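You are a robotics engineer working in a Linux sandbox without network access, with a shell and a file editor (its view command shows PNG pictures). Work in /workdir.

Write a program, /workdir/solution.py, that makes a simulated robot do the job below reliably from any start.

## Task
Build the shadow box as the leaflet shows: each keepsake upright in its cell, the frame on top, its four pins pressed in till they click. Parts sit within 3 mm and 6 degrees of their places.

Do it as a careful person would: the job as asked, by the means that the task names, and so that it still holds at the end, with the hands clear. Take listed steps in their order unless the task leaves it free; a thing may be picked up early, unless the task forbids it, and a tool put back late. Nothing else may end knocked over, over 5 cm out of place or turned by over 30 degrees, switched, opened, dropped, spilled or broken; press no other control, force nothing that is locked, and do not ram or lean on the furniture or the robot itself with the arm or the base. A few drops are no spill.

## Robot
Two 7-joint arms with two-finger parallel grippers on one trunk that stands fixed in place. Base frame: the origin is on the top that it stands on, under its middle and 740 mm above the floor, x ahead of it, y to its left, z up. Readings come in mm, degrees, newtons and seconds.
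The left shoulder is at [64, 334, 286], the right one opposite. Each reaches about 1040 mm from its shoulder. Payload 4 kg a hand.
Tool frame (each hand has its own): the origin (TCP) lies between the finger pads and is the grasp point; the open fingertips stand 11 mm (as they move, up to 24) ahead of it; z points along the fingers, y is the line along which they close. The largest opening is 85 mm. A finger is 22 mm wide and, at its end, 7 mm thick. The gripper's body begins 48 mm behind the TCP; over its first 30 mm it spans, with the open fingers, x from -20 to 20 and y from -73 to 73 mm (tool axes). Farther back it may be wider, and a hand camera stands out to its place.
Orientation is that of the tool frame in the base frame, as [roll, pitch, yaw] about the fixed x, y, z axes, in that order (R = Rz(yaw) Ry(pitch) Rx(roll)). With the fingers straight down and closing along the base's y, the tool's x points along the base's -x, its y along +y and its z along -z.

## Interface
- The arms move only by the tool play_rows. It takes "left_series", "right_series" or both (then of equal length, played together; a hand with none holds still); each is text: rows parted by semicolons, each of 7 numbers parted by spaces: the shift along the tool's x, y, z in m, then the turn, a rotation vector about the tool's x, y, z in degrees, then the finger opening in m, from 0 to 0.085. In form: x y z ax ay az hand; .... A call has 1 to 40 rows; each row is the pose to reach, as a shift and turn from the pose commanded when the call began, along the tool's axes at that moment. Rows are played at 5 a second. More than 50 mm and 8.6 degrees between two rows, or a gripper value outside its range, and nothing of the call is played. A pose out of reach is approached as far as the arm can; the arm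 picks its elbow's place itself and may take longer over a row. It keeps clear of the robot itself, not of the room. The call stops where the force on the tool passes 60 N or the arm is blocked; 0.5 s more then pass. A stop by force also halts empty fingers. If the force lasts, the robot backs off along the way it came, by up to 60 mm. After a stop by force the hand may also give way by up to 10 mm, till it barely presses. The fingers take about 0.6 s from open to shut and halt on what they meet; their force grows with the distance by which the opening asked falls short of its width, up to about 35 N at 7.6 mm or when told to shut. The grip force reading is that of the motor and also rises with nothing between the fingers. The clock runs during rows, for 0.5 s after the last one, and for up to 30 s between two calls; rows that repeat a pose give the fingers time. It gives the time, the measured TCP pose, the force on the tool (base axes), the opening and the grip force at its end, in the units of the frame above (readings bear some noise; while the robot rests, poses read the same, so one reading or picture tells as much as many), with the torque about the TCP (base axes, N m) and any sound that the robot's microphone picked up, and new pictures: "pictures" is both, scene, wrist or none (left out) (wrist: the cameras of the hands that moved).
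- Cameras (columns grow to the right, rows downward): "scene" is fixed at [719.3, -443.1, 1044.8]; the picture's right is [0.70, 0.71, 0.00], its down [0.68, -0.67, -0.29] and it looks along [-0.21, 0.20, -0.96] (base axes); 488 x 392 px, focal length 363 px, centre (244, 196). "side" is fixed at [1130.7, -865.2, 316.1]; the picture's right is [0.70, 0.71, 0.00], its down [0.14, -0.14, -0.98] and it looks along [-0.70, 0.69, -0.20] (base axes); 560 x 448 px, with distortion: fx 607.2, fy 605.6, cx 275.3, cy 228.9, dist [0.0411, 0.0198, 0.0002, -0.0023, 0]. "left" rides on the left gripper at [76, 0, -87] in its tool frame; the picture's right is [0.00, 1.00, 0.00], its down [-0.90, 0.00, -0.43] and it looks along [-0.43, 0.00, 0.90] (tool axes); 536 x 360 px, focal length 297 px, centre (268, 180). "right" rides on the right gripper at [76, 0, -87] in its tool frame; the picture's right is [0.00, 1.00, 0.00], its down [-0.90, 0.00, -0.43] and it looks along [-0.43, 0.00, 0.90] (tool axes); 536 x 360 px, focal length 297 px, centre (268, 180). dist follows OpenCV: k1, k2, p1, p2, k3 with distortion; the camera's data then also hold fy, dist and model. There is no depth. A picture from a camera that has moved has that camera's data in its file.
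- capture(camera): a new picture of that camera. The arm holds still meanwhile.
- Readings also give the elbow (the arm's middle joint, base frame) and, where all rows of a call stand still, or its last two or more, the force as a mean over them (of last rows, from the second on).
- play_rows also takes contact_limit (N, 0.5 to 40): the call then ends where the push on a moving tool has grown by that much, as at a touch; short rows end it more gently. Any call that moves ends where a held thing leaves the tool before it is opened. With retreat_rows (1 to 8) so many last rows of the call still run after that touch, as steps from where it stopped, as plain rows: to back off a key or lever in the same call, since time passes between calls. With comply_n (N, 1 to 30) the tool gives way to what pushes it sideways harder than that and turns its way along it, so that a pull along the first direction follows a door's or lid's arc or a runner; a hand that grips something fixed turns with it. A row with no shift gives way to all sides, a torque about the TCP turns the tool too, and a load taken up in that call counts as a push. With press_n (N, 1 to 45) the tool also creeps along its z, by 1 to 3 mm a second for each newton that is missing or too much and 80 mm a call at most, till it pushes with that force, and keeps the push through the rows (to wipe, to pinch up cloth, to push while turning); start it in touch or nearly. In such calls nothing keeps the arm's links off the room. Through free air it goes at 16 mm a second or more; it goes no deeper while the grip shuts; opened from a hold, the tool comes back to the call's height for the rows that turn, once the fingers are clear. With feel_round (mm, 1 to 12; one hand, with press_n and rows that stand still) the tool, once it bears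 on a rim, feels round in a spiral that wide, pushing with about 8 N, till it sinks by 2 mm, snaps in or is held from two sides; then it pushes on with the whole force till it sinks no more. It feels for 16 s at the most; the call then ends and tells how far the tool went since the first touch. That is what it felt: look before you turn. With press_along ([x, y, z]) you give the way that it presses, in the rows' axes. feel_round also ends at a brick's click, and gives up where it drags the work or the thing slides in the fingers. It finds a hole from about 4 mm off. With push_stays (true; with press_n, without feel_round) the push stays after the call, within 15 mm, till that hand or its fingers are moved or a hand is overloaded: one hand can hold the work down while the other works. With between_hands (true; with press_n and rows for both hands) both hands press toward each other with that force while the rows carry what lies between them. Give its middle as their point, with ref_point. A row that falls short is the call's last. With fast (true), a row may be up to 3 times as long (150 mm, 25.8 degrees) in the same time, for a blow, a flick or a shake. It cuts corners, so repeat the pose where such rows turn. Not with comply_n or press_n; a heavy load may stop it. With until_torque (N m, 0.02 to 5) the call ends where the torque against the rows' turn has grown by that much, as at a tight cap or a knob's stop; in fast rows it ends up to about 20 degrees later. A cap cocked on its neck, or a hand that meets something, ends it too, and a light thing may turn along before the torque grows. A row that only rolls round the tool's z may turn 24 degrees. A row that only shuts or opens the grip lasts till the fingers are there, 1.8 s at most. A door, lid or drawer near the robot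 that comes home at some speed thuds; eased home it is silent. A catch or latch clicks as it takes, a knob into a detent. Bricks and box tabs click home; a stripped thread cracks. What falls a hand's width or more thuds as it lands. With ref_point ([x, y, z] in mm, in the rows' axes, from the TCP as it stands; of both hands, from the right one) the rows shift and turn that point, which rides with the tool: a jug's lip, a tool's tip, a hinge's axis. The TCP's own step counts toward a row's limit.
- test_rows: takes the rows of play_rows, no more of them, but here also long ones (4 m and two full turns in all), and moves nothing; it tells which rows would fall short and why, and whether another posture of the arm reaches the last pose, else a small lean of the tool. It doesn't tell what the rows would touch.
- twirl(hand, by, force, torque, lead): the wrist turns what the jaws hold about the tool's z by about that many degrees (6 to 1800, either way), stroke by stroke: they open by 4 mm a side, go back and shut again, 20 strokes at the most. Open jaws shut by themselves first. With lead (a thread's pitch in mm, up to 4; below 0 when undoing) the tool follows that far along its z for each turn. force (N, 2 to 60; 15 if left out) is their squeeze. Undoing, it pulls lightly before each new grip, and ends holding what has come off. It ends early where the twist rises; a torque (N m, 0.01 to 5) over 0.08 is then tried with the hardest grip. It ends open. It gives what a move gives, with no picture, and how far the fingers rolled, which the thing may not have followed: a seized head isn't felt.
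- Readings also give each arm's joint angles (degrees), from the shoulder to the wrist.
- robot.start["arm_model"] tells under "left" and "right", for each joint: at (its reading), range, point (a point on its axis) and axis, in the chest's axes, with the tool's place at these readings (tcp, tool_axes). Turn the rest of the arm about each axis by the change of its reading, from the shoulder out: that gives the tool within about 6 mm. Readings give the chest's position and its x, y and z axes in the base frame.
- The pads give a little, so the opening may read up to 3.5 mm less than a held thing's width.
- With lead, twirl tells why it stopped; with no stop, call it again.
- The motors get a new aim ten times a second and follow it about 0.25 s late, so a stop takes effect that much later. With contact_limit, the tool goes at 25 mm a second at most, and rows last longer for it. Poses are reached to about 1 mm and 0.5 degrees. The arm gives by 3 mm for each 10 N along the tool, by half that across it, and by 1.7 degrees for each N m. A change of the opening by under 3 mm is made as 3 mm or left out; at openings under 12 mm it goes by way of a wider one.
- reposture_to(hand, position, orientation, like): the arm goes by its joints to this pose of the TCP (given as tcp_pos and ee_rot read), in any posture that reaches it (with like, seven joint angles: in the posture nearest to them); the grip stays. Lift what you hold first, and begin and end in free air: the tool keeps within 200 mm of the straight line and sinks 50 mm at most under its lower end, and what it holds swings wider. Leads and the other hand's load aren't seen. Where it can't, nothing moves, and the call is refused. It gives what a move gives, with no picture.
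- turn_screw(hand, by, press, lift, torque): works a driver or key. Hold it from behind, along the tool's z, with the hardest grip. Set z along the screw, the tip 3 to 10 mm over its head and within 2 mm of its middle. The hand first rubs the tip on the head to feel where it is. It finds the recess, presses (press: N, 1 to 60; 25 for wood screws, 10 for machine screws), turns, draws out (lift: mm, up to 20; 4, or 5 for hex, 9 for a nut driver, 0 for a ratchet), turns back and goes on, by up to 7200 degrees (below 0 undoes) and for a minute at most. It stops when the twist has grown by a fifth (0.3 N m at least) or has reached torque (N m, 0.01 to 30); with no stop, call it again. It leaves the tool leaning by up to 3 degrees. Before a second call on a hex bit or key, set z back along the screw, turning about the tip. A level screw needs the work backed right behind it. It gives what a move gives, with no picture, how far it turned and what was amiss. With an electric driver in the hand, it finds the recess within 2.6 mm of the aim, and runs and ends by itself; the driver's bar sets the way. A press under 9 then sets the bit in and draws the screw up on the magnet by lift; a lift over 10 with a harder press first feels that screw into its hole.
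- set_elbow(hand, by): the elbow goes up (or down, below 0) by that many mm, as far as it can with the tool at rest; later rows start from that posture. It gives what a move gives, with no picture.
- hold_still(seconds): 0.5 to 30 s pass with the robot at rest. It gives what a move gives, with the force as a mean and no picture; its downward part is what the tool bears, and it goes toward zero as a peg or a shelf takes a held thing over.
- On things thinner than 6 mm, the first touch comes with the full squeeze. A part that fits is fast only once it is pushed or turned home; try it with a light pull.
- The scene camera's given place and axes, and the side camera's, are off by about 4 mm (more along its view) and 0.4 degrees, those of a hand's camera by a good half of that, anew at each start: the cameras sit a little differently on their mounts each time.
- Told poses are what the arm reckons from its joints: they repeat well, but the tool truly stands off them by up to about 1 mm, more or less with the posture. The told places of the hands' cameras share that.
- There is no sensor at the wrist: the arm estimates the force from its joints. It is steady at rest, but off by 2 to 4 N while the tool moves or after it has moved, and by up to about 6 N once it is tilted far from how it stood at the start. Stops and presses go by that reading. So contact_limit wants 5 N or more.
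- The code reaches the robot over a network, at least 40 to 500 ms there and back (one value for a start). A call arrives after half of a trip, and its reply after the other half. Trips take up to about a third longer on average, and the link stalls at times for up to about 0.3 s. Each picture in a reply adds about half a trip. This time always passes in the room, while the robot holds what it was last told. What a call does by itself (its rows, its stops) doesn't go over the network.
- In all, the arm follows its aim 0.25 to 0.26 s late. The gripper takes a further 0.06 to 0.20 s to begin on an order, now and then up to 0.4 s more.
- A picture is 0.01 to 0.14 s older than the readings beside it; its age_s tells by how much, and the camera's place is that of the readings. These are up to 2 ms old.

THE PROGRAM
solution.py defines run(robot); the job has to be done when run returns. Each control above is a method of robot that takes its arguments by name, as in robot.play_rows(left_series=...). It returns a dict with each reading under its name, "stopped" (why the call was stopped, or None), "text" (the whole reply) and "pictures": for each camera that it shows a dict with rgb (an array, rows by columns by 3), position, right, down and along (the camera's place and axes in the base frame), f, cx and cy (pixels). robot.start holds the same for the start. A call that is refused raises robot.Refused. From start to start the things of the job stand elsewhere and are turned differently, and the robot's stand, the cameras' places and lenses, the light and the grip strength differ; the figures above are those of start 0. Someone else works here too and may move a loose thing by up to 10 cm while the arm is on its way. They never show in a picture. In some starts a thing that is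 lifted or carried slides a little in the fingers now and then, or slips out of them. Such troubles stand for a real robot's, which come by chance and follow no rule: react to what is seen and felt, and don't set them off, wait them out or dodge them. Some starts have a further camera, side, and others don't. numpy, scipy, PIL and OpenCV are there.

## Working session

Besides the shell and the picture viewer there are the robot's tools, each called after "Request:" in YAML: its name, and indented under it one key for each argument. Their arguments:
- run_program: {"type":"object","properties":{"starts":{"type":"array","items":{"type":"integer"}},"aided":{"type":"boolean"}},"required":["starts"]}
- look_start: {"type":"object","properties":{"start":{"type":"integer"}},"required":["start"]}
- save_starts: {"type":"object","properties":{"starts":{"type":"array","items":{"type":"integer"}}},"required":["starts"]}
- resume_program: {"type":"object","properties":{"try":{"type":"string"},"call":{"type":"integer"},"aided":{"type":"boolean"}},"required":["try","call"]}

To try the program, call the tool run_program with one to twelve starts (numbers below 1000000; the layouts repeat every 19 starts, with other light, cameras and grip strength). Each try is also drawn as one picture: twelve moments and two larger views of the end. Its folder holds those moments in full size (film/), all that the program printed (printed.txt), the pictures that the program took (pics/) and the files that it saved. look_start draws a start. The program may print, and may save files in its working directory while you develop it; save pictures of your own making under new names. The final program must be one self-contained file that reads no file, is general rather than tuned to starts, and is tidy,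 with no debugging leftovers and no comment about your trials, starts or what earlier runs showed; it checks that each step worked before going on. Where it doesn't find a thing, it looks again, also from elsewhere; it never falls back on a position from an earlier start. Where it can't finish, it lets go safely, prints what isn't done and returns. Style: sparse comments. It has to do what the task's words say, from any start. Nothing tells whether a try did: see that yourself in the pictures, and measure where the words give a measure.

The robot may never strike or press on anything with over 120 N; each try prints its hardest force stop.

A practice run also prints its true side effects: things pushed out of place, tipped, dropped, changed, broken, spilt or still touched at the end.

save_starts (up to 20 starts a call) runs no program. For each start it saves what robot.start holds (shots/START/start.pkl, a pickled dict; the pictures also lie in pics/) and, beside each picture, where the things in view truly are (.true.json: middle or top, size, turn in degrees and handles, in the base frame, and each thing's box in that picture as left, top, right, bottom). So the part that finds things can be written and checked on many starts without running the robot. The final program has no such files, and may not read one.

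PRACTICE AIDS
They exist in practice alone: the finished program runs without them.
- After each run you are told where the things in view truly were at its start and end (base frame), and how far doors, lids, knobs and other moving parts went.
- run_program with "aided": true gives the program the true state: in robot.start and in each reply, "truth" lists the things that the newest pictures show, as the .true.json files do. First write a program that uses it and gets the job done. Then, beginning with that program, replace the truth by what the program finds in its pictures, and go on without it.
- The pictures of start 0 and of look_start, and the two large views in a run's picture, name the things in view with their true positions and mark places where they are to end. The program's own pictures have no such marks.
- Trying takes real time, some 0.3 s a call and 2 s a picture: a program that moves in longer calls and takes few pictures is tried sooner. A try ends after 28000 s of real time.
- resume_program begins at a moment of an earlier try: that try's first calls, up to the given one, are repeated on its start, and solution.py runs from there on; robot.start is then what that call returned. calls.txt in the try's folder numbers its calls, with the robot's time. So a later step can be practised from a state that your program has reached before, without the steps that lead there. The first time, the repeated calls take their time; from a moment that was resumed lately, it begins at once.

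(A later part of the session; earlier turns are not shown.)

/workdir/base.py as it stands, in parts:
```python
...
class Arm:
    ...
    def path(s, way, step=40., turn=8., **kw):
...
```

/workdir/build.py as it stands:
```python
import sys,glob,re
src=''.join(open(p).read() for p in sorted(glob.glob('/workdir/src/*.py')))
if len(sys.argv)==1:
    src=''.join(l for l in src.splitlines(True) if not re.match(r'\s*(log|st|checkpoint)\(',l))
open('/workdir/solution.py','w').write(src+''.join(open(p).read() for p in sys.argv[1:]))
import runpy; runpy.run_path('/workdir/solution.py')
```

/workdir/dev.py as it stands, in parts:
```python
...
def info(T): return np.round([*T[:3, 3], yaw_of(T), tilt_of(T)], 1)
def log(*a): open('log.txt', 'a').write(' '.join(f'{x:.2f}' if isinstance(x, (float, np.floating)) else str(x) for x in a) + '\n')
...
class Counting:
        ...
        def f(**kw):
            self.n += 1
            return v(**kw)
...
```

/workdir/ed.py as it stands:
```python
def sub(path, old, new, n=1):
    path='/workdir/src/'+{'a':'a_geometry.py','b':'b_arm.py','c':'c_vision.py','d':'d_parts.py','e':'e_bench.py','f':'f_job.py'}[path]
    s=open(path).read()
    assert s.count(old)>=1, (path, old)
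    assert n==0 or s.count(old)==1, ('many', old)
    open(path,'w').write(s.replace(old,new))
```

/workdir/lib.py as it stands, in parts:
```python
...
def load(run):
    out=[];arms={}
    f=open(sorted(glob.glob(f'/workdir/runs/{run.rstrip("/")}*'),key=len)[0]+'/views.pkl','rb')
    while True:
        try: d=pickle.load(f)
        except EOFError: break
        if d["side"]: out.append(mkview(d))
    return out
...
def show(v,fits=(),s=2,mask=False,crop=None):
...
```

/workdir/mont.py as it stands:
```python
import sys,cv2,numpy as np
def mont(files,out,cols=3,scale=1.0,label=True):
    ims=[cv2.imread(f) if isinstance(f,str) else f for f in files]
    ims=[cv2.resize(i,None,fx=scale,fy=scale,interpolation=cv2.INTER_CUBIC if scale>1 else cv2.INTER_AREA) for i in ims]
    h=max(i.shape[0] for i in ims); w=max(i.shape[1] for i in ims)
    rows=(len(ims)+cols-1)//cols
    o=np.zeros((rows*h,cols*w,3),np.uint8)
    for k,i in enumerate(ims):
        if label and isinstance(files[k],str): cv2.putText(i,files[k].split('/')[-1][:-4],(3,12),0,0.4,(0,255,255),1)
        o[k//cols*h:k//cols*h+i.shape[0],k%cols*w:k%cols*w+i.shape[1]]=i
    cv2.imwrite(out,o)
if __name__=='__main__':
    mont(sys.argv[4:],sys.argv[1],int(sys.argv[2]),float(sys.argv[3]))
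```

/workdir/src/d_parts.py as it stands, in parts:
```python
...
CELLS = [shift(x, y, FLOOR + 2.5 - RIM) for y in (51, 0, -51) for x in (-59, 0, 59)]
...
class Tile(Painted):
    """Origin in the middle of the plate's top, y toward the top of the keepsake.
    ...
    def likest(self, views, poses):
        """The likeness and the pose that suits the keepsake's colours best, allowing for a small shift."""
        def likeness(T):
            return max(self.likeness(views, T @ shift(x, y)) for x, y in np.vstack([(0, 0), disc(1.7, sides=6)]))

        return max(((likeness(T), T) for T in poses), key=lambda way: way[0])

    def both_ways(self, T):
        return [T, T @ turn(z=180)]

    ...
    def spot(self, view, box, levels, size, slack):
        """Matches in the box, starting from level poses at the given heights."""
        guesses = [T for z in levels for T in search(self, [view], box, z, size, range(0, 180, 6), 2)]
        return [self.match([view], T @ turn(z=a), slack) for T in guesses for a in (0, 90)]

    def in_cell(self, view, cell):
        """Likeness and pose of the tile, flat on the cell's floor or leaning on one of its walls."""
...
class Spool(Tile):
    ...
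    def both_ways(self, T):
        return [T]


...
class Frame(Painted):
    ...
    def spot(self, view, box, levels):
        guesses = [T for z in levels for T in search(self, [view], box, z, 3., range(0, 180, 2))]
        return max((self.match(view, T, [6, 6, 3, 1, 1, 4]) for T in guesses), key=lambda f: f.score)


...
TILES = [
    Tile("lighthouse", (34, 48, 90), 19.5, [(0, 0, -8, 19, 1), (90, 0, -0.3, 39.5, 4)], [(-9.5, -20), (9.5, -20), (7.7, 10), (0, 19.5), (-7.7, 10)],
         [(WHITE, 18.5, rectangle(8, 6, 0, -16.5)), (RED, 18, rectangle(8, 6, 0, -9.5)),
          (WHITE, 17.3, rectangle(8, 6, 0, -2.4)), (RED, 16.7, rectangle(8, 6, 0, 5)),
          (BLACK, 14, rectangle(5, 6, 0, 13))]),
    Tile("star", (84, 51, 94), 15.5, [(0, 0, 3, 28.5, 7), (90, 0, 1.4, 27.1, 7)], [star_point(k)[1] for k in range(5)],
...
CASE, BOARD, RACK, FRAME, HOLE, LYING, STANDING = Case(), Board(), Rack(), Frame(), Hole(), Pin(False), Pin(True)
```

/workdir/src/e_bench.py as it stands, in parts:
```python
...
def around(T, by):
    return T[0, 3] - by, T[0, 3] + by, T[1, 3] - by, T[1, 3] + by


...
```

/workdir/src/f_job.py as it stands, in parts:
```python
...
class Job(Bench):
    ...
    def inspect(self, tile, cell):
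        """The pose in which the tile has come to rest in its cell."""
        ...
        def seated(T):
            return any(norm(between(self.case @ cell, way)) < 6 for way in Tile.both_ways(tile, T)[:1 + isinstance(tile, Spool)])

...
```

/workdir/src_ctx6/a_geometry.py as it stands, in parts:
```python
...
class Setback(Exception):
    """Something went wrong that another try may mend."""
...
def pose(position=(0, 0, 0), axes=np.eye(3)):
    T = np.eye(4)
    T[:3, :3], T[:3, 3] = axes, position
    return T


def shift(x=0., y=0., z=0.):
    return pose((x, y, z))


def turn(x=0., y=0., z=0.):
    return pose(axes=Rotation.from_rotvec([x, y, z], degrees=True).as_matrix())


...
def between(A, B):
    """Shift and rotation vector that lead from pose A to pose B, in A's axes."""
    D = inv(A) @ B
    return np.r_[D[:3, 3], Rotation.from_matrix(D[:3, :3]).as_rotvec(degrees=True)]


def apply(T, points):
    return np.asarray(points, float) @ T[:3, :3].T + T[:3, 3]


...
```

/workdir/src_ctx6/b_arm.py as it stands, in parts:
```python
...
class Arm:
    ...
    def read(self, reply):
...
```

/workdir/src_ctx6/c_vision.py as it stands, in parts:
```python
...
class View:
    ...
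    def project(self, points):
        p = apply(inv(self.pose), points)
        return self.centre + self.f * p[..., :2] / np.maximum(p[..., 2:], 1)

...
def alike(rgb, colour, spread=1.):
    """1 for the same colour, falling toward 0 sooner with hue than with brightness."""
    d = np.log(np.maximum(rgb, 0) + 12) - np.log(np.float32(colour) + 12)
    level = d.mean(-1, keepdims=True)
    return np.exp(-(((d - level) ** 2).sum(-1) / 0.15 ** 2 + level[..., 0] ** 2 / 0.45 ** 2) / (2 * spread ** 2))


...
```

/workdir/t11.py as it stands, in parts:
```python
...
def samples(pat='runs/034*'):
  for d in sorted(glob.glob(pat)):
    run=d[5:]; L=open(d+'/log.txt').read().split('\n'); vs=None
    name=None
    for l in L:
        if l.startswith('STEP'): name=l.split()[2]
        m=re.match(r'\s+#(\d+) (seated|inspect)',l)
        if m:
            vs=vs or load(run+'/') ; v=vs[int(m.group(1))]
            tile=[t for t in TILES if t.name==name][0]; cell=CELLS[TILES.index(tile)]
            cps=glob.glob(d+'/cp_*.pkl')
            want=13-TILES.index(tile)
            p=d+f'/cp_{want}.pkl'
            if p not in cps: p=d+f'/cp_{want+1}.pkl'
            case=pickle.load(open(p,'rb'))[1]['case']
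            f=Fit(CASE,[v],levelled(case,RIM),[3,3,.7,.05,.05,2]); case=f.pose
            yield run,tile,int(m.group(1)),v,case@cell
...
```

```bash
cd /workdir && cat > e3.py <<'EOF'
from ed import sub
sub('d','''        poses = [cell]
        for k, angle in product(range(4), (24, 34)):
            half = 27 if k % 2 else 23
            edge = turn(z=90 * k) @ shift(0, half + 1.5, 2 * half * np.sin(np.radians(angle)) - 2.5)
            poses.append(cell @ edge @ turn(angle) @ shift(0, -half, 2.5) @ turn(z=-90 * k))
        return self.likest([view], [way for T in poses for way in self.both_ways(T)])
''','''        sides = [(turn(z=90 * k), 27 if k % 2 else 23) for k in range(4)]
        strips = [apply(cell @ R, [(x, y - half, 0) for x, y in product((-19, -16, -13, 13, 16, 19), (2.5, 3.5, 4.5))])
                  for R, half in sides]
        colours = np.array([np.median(view.colours(strip)[0], 0) for strip in strips]) / SHADE
        bare = alike(colours, CASE.floor) - alike(colours, self.colour)
        R, half = sides[bare.argmax()]
        poses = [cell @ R @ shift(0, half + 1.5, 2 * half * np.sin(np.radians(a)) - 2.5) @ turn(a) @ shift(0, -half, 2.5) @ inv(R)
                 for a in (26, 34)] if bare.max() > 0.2 else [cell]
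        likeness, T = self.likest([view], [way for T in poses for way in self.both_ways(T)])
        return likeness * (np.median(colours.sum(1)) < 2.2 * sum(self.colour)), T
''')
sub('d','''    colour = (198, 163, 110)
''','''    colour, floor = (198, 163, 110), (160, 133, 93)
''')
sub('d','''Grasp = namedtuple''','''SHADE = np.float32([0.33, 0.31, 0.275])
Grasp = namedtuple''')
sub('f','''        likeness, T = max((tile.in_cell(view, self.case @ cell) for cell in CELLS[TILES.index(tile):]), key=lambda way: way[0])
        log('  in a cell', info(T), likeness)
        if likeness > 0.7:
            return T
''','''        for cell in CELLS[TILES.index(tile):]:
            if tile.likest([view], tile.both_ways(self.case @ cell))[0] > 0.5 and (T := self.inspect(tile, cell)) is not None:
                return T
''')
sub('f','''        if likeness < 0.6:
            raise Setback("it does not lie in its cell")
        return T
''','''        return T if likeness > 0.55 else None
''')
sub('f','''"""The pose in which the tile has come to rest in its cell."""''','''"""The pose in which the tile has come to rest in this cell, or None."""''')
sub('f','''            if seated(T):
                return
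        raise Setback("it does not lie flat in its cell")''','''            if T is None:
                break
            if seated(T):
                return
        raise Setback("it does not lie flat in its cell")''')
EOF
python3 e3.py && python3 build.py dev.py && cat > t10.py <<'EOF'
from t11 import *
import sys
for run,tile,k,v,cell in samples(*sys.argv[1:]):
    s,T=tile.in_cell(v,cell)
    sides = [(turn(z=90 * k), 27 if k % 2 else 23) for k in range(4)]
    strips = [apply(cell @ R, [(x, y - half, 0) for x, y in product((-19, -16, -13, 13, 16, 19), (2.5, 3.5, 4.5))]) for R, half in sides]
    colours = np.array([np.median(v.colours(strip)[0], 0) for strip in strips]) / SHADE
    bare = alike(colours, CASE.floor) - alike(colours, tile.colour)
    print(run,tile.name,k,round(s,2),between(cell,T).round(),'bare %.2f'%bare.max(),'bright %.2f'%(np.median(colours.sum(1))/sum(tile.colour)))
EOF
python3 t10.py
```

```text
034_start13 lighthouse 34 0.0 [  0.   3.  10.   0. -40. 175.] bare 0.99 bright 2.41
034_start14 lighthouse 33 0.95 [ 0.  0. -0.  0. -0. -0.] bare -0.90 bright 1.12
034_start14 star 36 0.84 [ 0.  0.  0.  0. -0. -0.] bare -0.66 bright 0.76
034_start14 boat 39 0.95 [ 0. -0.  0.  0.  0. -0.] bare -0.64 bright 1.03
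034_start14 compass 42 0.63 [ 0.  0.  0.  0. -0. -0.] bare -0.83 bright 0.98
034_start14 heart 45 0.94 [ 0.  0.  0.  0.  0. -0.] bare -0.50 bright 0.81
034_start14 bottle 54 0.84 [-0. -0.  0.  0.  0. -0.] bare -0.83 bright 1.18
034_start14 house 57 0.9 [ 0.  0.  0. -0. -0. -0.] bare -0.79 bright 0.95
034_start14 photo 60 0.93 [ 0. -0.  0.  0.  0. -0.] bare -0.52 bright 0.81
034_start14 spool 65 0.97 [ 0.  0.  0. -0. -0.  0.] bare -0.60 bright 1.11
034_start19 lighthouse 34 0.96 [-0.  0.  0. -0.  0.  0.] bare -0.39 bright 0.85
034_start19 star 43 0.86 [ 0.  0.  0.  0. -0. -0.] bare -0.72 bright 0.88
034_start3 lighthouse 38 0.88 [-0.  0.  0. -0.  0. -0.] bare -0.13 bright 0.69
034_start3 star 41 0.81 [ 0.  0.  0. -0.  0. -0.] bare -0.41 bright 0.58
034_start3 boat 44 0.94 [-0.  0.  0.  0.  0. -0.] bare -0.61 bright 0.77
034_start3 compass 50 0.75 [ -0.   0.   0.   0.   0. 180.] bare -0.22 bright 0.81
034_start5 lighthouse 37 0.9 [ -0.  -4.  12. -34.   0.  -0.] bare 0.95 bright 1.78
034_start5 star 41 0.84 [ 0.  0.  0. -0.  0.  0.] bare -0.39 bright 0.69
034_start5 boat 45 0.94 [-0. -0.  0.  0. -0. -0.] bare -0.50 bright 0.84
034_start5 compass 49 0.79 [ 0.  0.  0. -0.  0.  0.] bare -0.28 bright 0.81
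034_start5 heart 53 0.9 [ 0. -0.  0. -0.  0.  0.] bare -0.29 bright 0.70
034_start5 bottle 57 0.82 [-0.  0.  0.  0. -0. -0.] bare -0.73 bright 0.86
034_start5 house 61 0.85 [ 0.  0.  0.  0. -0.  0.] bare -0.31 bright 0.94
034_start5 photo 65 0.86 [0. 0. 0. 0. 0. 0.] bare -0.60 bright 0.97
034_start5 spool 69 0.99 [ 0.  0.  0. -0. -0. -0.] bare -0.34 bright 0.86
034_start6 lighthouse 34 0.93 [ 0.  0.  0. -0. -0. -0.] bare -0.77 bright 0.85
034_start6 star 40 0.62 [ 0.  3. 10. 26.  0.  0.] bare 0.85 bright 1.65
034_start6 boat 44 0.92 [ 0.  0.  0. -0.  0.  0.] bare -0.79 bright 0.94
034_start6 compass 47 0.79 [ 0.  0.  0. -0.  0. -0.] bare -0.50 bright 0.80
034_start6 heart 50 0.93 [ 0.  0.  0. -0. -0. -0.] bare -0.53 bright 0.78
034_start6 bottle 54 0.82 [-0. -0.  0. -0. -0.  0.] bare -0.91 bright 0.98
034_start6 house 57 0.86 [ 0.  0.  0.  0.  0. -0.] bare -0.52 bright 1.02
034_start6 photo 60 0.7 [ 0.  0.  0. -0.  0.  0.] bare -0.80 bright 1.11
034_start6 spool 63 0.69 [ 0.  3. 10. 26.  0.  0.] bare 0.74 bright 0.87
034_start8 lighthouse 35 0.94 [0. 0. 0. 0. 0. 0.] bare -0.32 bright 0.78
034_start8 star 39 0.78 [ 0. -0. -0. -0.  0.  0.] bare -0.58 bright 0.82
```

```bash
cd /workdir && cat > e4.py <<'EOF'
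from ed import sub
sub('d','''        return [T, T @ turn(z=180)]

''','''        return [T, T @ turn(z=180)]

    def nearest(self, T, other):
        """Of the poses that look the same as T, the one nearest to the other."""
        return T

''')
sub('d','''    def both_ways(self, T):
        return [T]
''','''    def nearest(self, T, other):
        return min(self.both_ways(T), key=lambda way: norm(between(other, way)[3:]))
''')
sub('f','''return fit.pose @ turn(z=180 * (isinstance(tile, Spool) and abs(between(T, fit.pose)[5]) > 90))''','return tile.nearest(fit.pose, T)')
sub('f','''            return any(norm(between(self.case @ cell, way)) < 6 for way in Tile.both_ways(tile, T)[:1 + isinstance(tile, Spool)])
''','''            return norm(between(self.case @ cell, tile.nearest(T, self.case @ cell))) < 6
''')
sub('f','return T if likeness > 0.55 else None','return T if likeness > 0.5 else None')
EOF
python3 e4.py && python3 build.py dev.py
cat > rs.py <<'EOF'
import sys,glob,re
for d in sorted(glob.glob('/workdir/runs/'+sys.argv[1]+'*')):
    L=open(d+'/log.txt').read().split('\n')
    cps=[l for l in L if l.startswith('    cp')]
    print('==',d.split('/')[-1],cps[-1].strip() if cps else '',[l for l in L if l.startswith('STEP')][-1].split()[-1])
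    last=None;n=0
    for i,l in enumerate(L):
        if l.startswith('SETBACK'):
            if l!=last: print('  ',i,l[8:130])
            last=l
EOF
python3 - <<'EOF'
import sys; sys.path.insert(0,'/workdir')
from lib import *
import re
L=open(glob.glob('/workdir/runs/034_start3')[0]+'/log.txt').read()
i=L.index('STEP the compass'); print(L[i:i+1500])
vs=load('034_start3')
for k in (45,46,47):
    print(k,vs[k].name)
EOF
```

```text
STEP the compass 444.00
  located [  82.6 -130.3    8.3 -132.1    1.8] 0.21
    #45 <genexpr>/scan r call 219
board [ 220.9 -166.8    7.9    3.5    0. ] 0.76 119.67
  located [  82.1 -130.     8.2 -132.1    1.8] 0.26
  plan left 2.67 0.00 26
    #46 take_tile l call 225
  seen [  82.9 -129.5    7.7   44.    10.5] 0.34 0.36 0.94
  plan left 2.40 0.25 26
    #47 take_tile l call 228
  seen [  83.  -129.1    7.4 -136.1   10.5] 0.37 0.39 0.93
  plan left 2.40 0.25 26
    #48 take_tile l call 231
  seen [  83.  -129.2    7.8 -136.1   10.5] 0.35 0.38 0.93
   gripped at [  80.4 -131.6   37.7] err [-0.5 -0.4 -0.3 -0.4  0.1  0.2] F [ 0.1  1.5 -0.1] w 25.50  
    #49 set_tile/hover l call 237
  in hand [ 0.1   0.49  0.13 -0.83  0.37  0.1 ] 0.71 29.30 25.50
  case moved [ 0.31 -0.3  -0.02  0.03] 0.88 98.02 [0.05 0.04 0.03]
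   entered at [ 389.2 -222.7   57.2] err [-0.6 -0.   0.  -0.1 -0.3  0.1] F [-0.1  0.1 -0.9] w 25.50  
   down 17 at [ 388.9 -222.2   54.8] err [-0.2 -0.3 -0.2 -0.1 -0.3  0.1] F [ 0.2  0.3 -0.8] w 25.50  
    #50 seated/look_at l call 244
  case moved [-0.82  0.82 -0.4  -0.37] 0.99 90.68 [0.04 0.07 0.04]
  seated [0.23 0.09 2.52] 0.37 0.40 0.79
SETBACK the compass it does not lie in its cell
   recover at [ 342.9 -252.4   70.1] err [-0.3  0.2 -0.6 -0.   0.  -0.1] F [-0.1  0.2 -0.8] w 85.30  
STEP the compass 508.90
    #51 <genexpr>/scan r call 252
board [ 220.7 -166.6    7.9    3.5    0. ] 0.79 124.36
  located [ 502.6 -165.9   38.2 -177.     2.7] 0.19
    #52 <genexp
45 45 <genexpr>/scan
46 46 take_tile
47 47 take_tile
```

```bash
cd /workdir && cat > t12.py <<'EOF'
from lib import *
vs=load('034_start3'); tile=TILES[3]; ims=[]
for k in (46,47,48):
    v=vs[k]
    fits=tile.spot(v,around(shift(83,-129),70),[3,11],1.,[3,3,4,8,8,6]); f=max(fits,key=lambda f:f.score)
    print(info(f.pose),f.score,[round(tile.likest([v],[T])[0],2) for T in tile.both_ways(f.pose)])
    c=v.project(f.pose[:3,3]); im=show(v,[f],3,crop=(c[0]-70,c[1]-60,c[0]+70,c[1]+60)); ims.append(im)
mont(ims,'v/a.png',3)
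EOF
rm -f v/a.png; python3 t12.py
```

```text
[  82.9 -129.6    7.8 -136.    10.6] 0.36453328 [0.39, 0.36]
[  83.  -129.1    7.4 -136.1   10.4] 0.39548144 [0.43, 0.39]
[  83.  -129.2    7.8 -136.1   10.5] 0.37911993 [0.41, 0.37]
```

View /workdir/v/a.png

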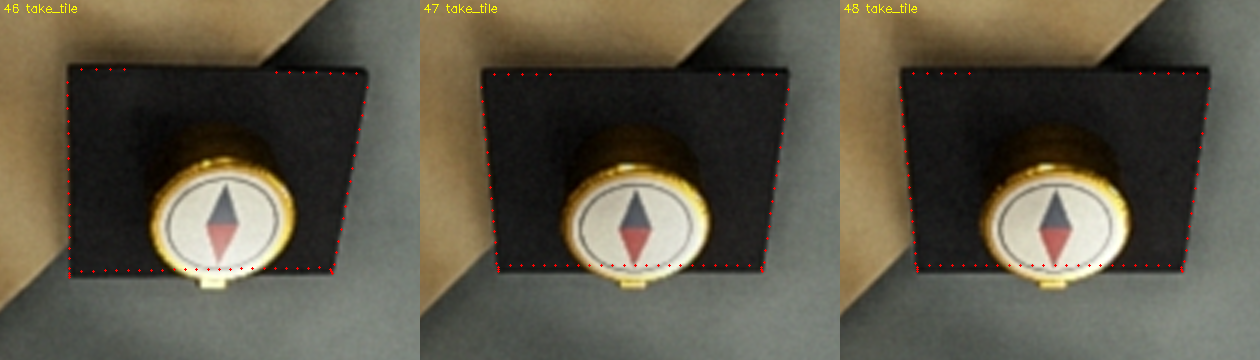

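```bash
cd /workdir && cat > e5.py <<'EOF'
from ed import sub
sub('d','''        """How well the part's colours lie where this pose puts them."""
''','''        """How well the part's colours lie where this pose puts them, with or without glare on them."""
''')
sub('d','''                scores.append(alike(colours[seen], paint, 1.5).mean())
        return np.mean(scores) if scores else 0.
''','''                scores.append(alike(colours[seen], np.add(paint, GLARE), 1.5).mean(1))
        return np.mean(scores, 0).max() if scores else 0.
''')
sub('d','''SHADE = np''','''GLARE = np.float32([0, 25, 55])[:, None, None]
SHADE = np''')
EOF
python3 e5.py && python3 build.py dev.py && python3 t12.py && python3 t10.py | awk '{print $1,$2,$4}' | tr '\n' ';'
```

```text
[  82.9 -129.5    7.7   44.    10.5] 0.53909534 [0.57, 0.43]
[  83.  -129.1    7.4   44.    10.4] 0.698943 [0.75, 0.44]
[  83.  -129.1    7.7   43.9   10.5] 0.67533714 [0.73, 0.44]
034_start13 lighthouse 0.0;034_start14 lighthouse 0.95;034_start14 star 0.84;034_start14 boat 0.95;034_start14 compass 0.72;034_start14 heart 0.94;034_start14 bottle 0.84;034_start14 house 0.9;034_start14 photo 0.93;034_start14 spool 0.97;034_start19 lighthouse 0.96;034_start19 star 0.86;034_start3 lighthouse 0.88;034_start3 star 0.81;034_start3 boat 0.94;034_start3 compass 0.75;034_start5 lighthouse 0.9;034_start5 star 0.84;034_start5 boat 0.94;034_start5 compass 0.79;034_start5 heart 0.9;034_start5 bottle 0.82;034_start5 house 0.85;034_start5 photo 0.89;034_start5 spool 0.99;034_start6 lighthouse 0.93;034_start6 star 0.62;034_start6 boat 0.93;034_start6 compass 0.79;034_start6 heart 0.93;034_start6 bottle 0.82;034_start6 house 0.86;034_start6 photo 0.89;034_start6 spool 0.69;034_start8 lighthouse 0.94;034_start8 star 0.78;
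```

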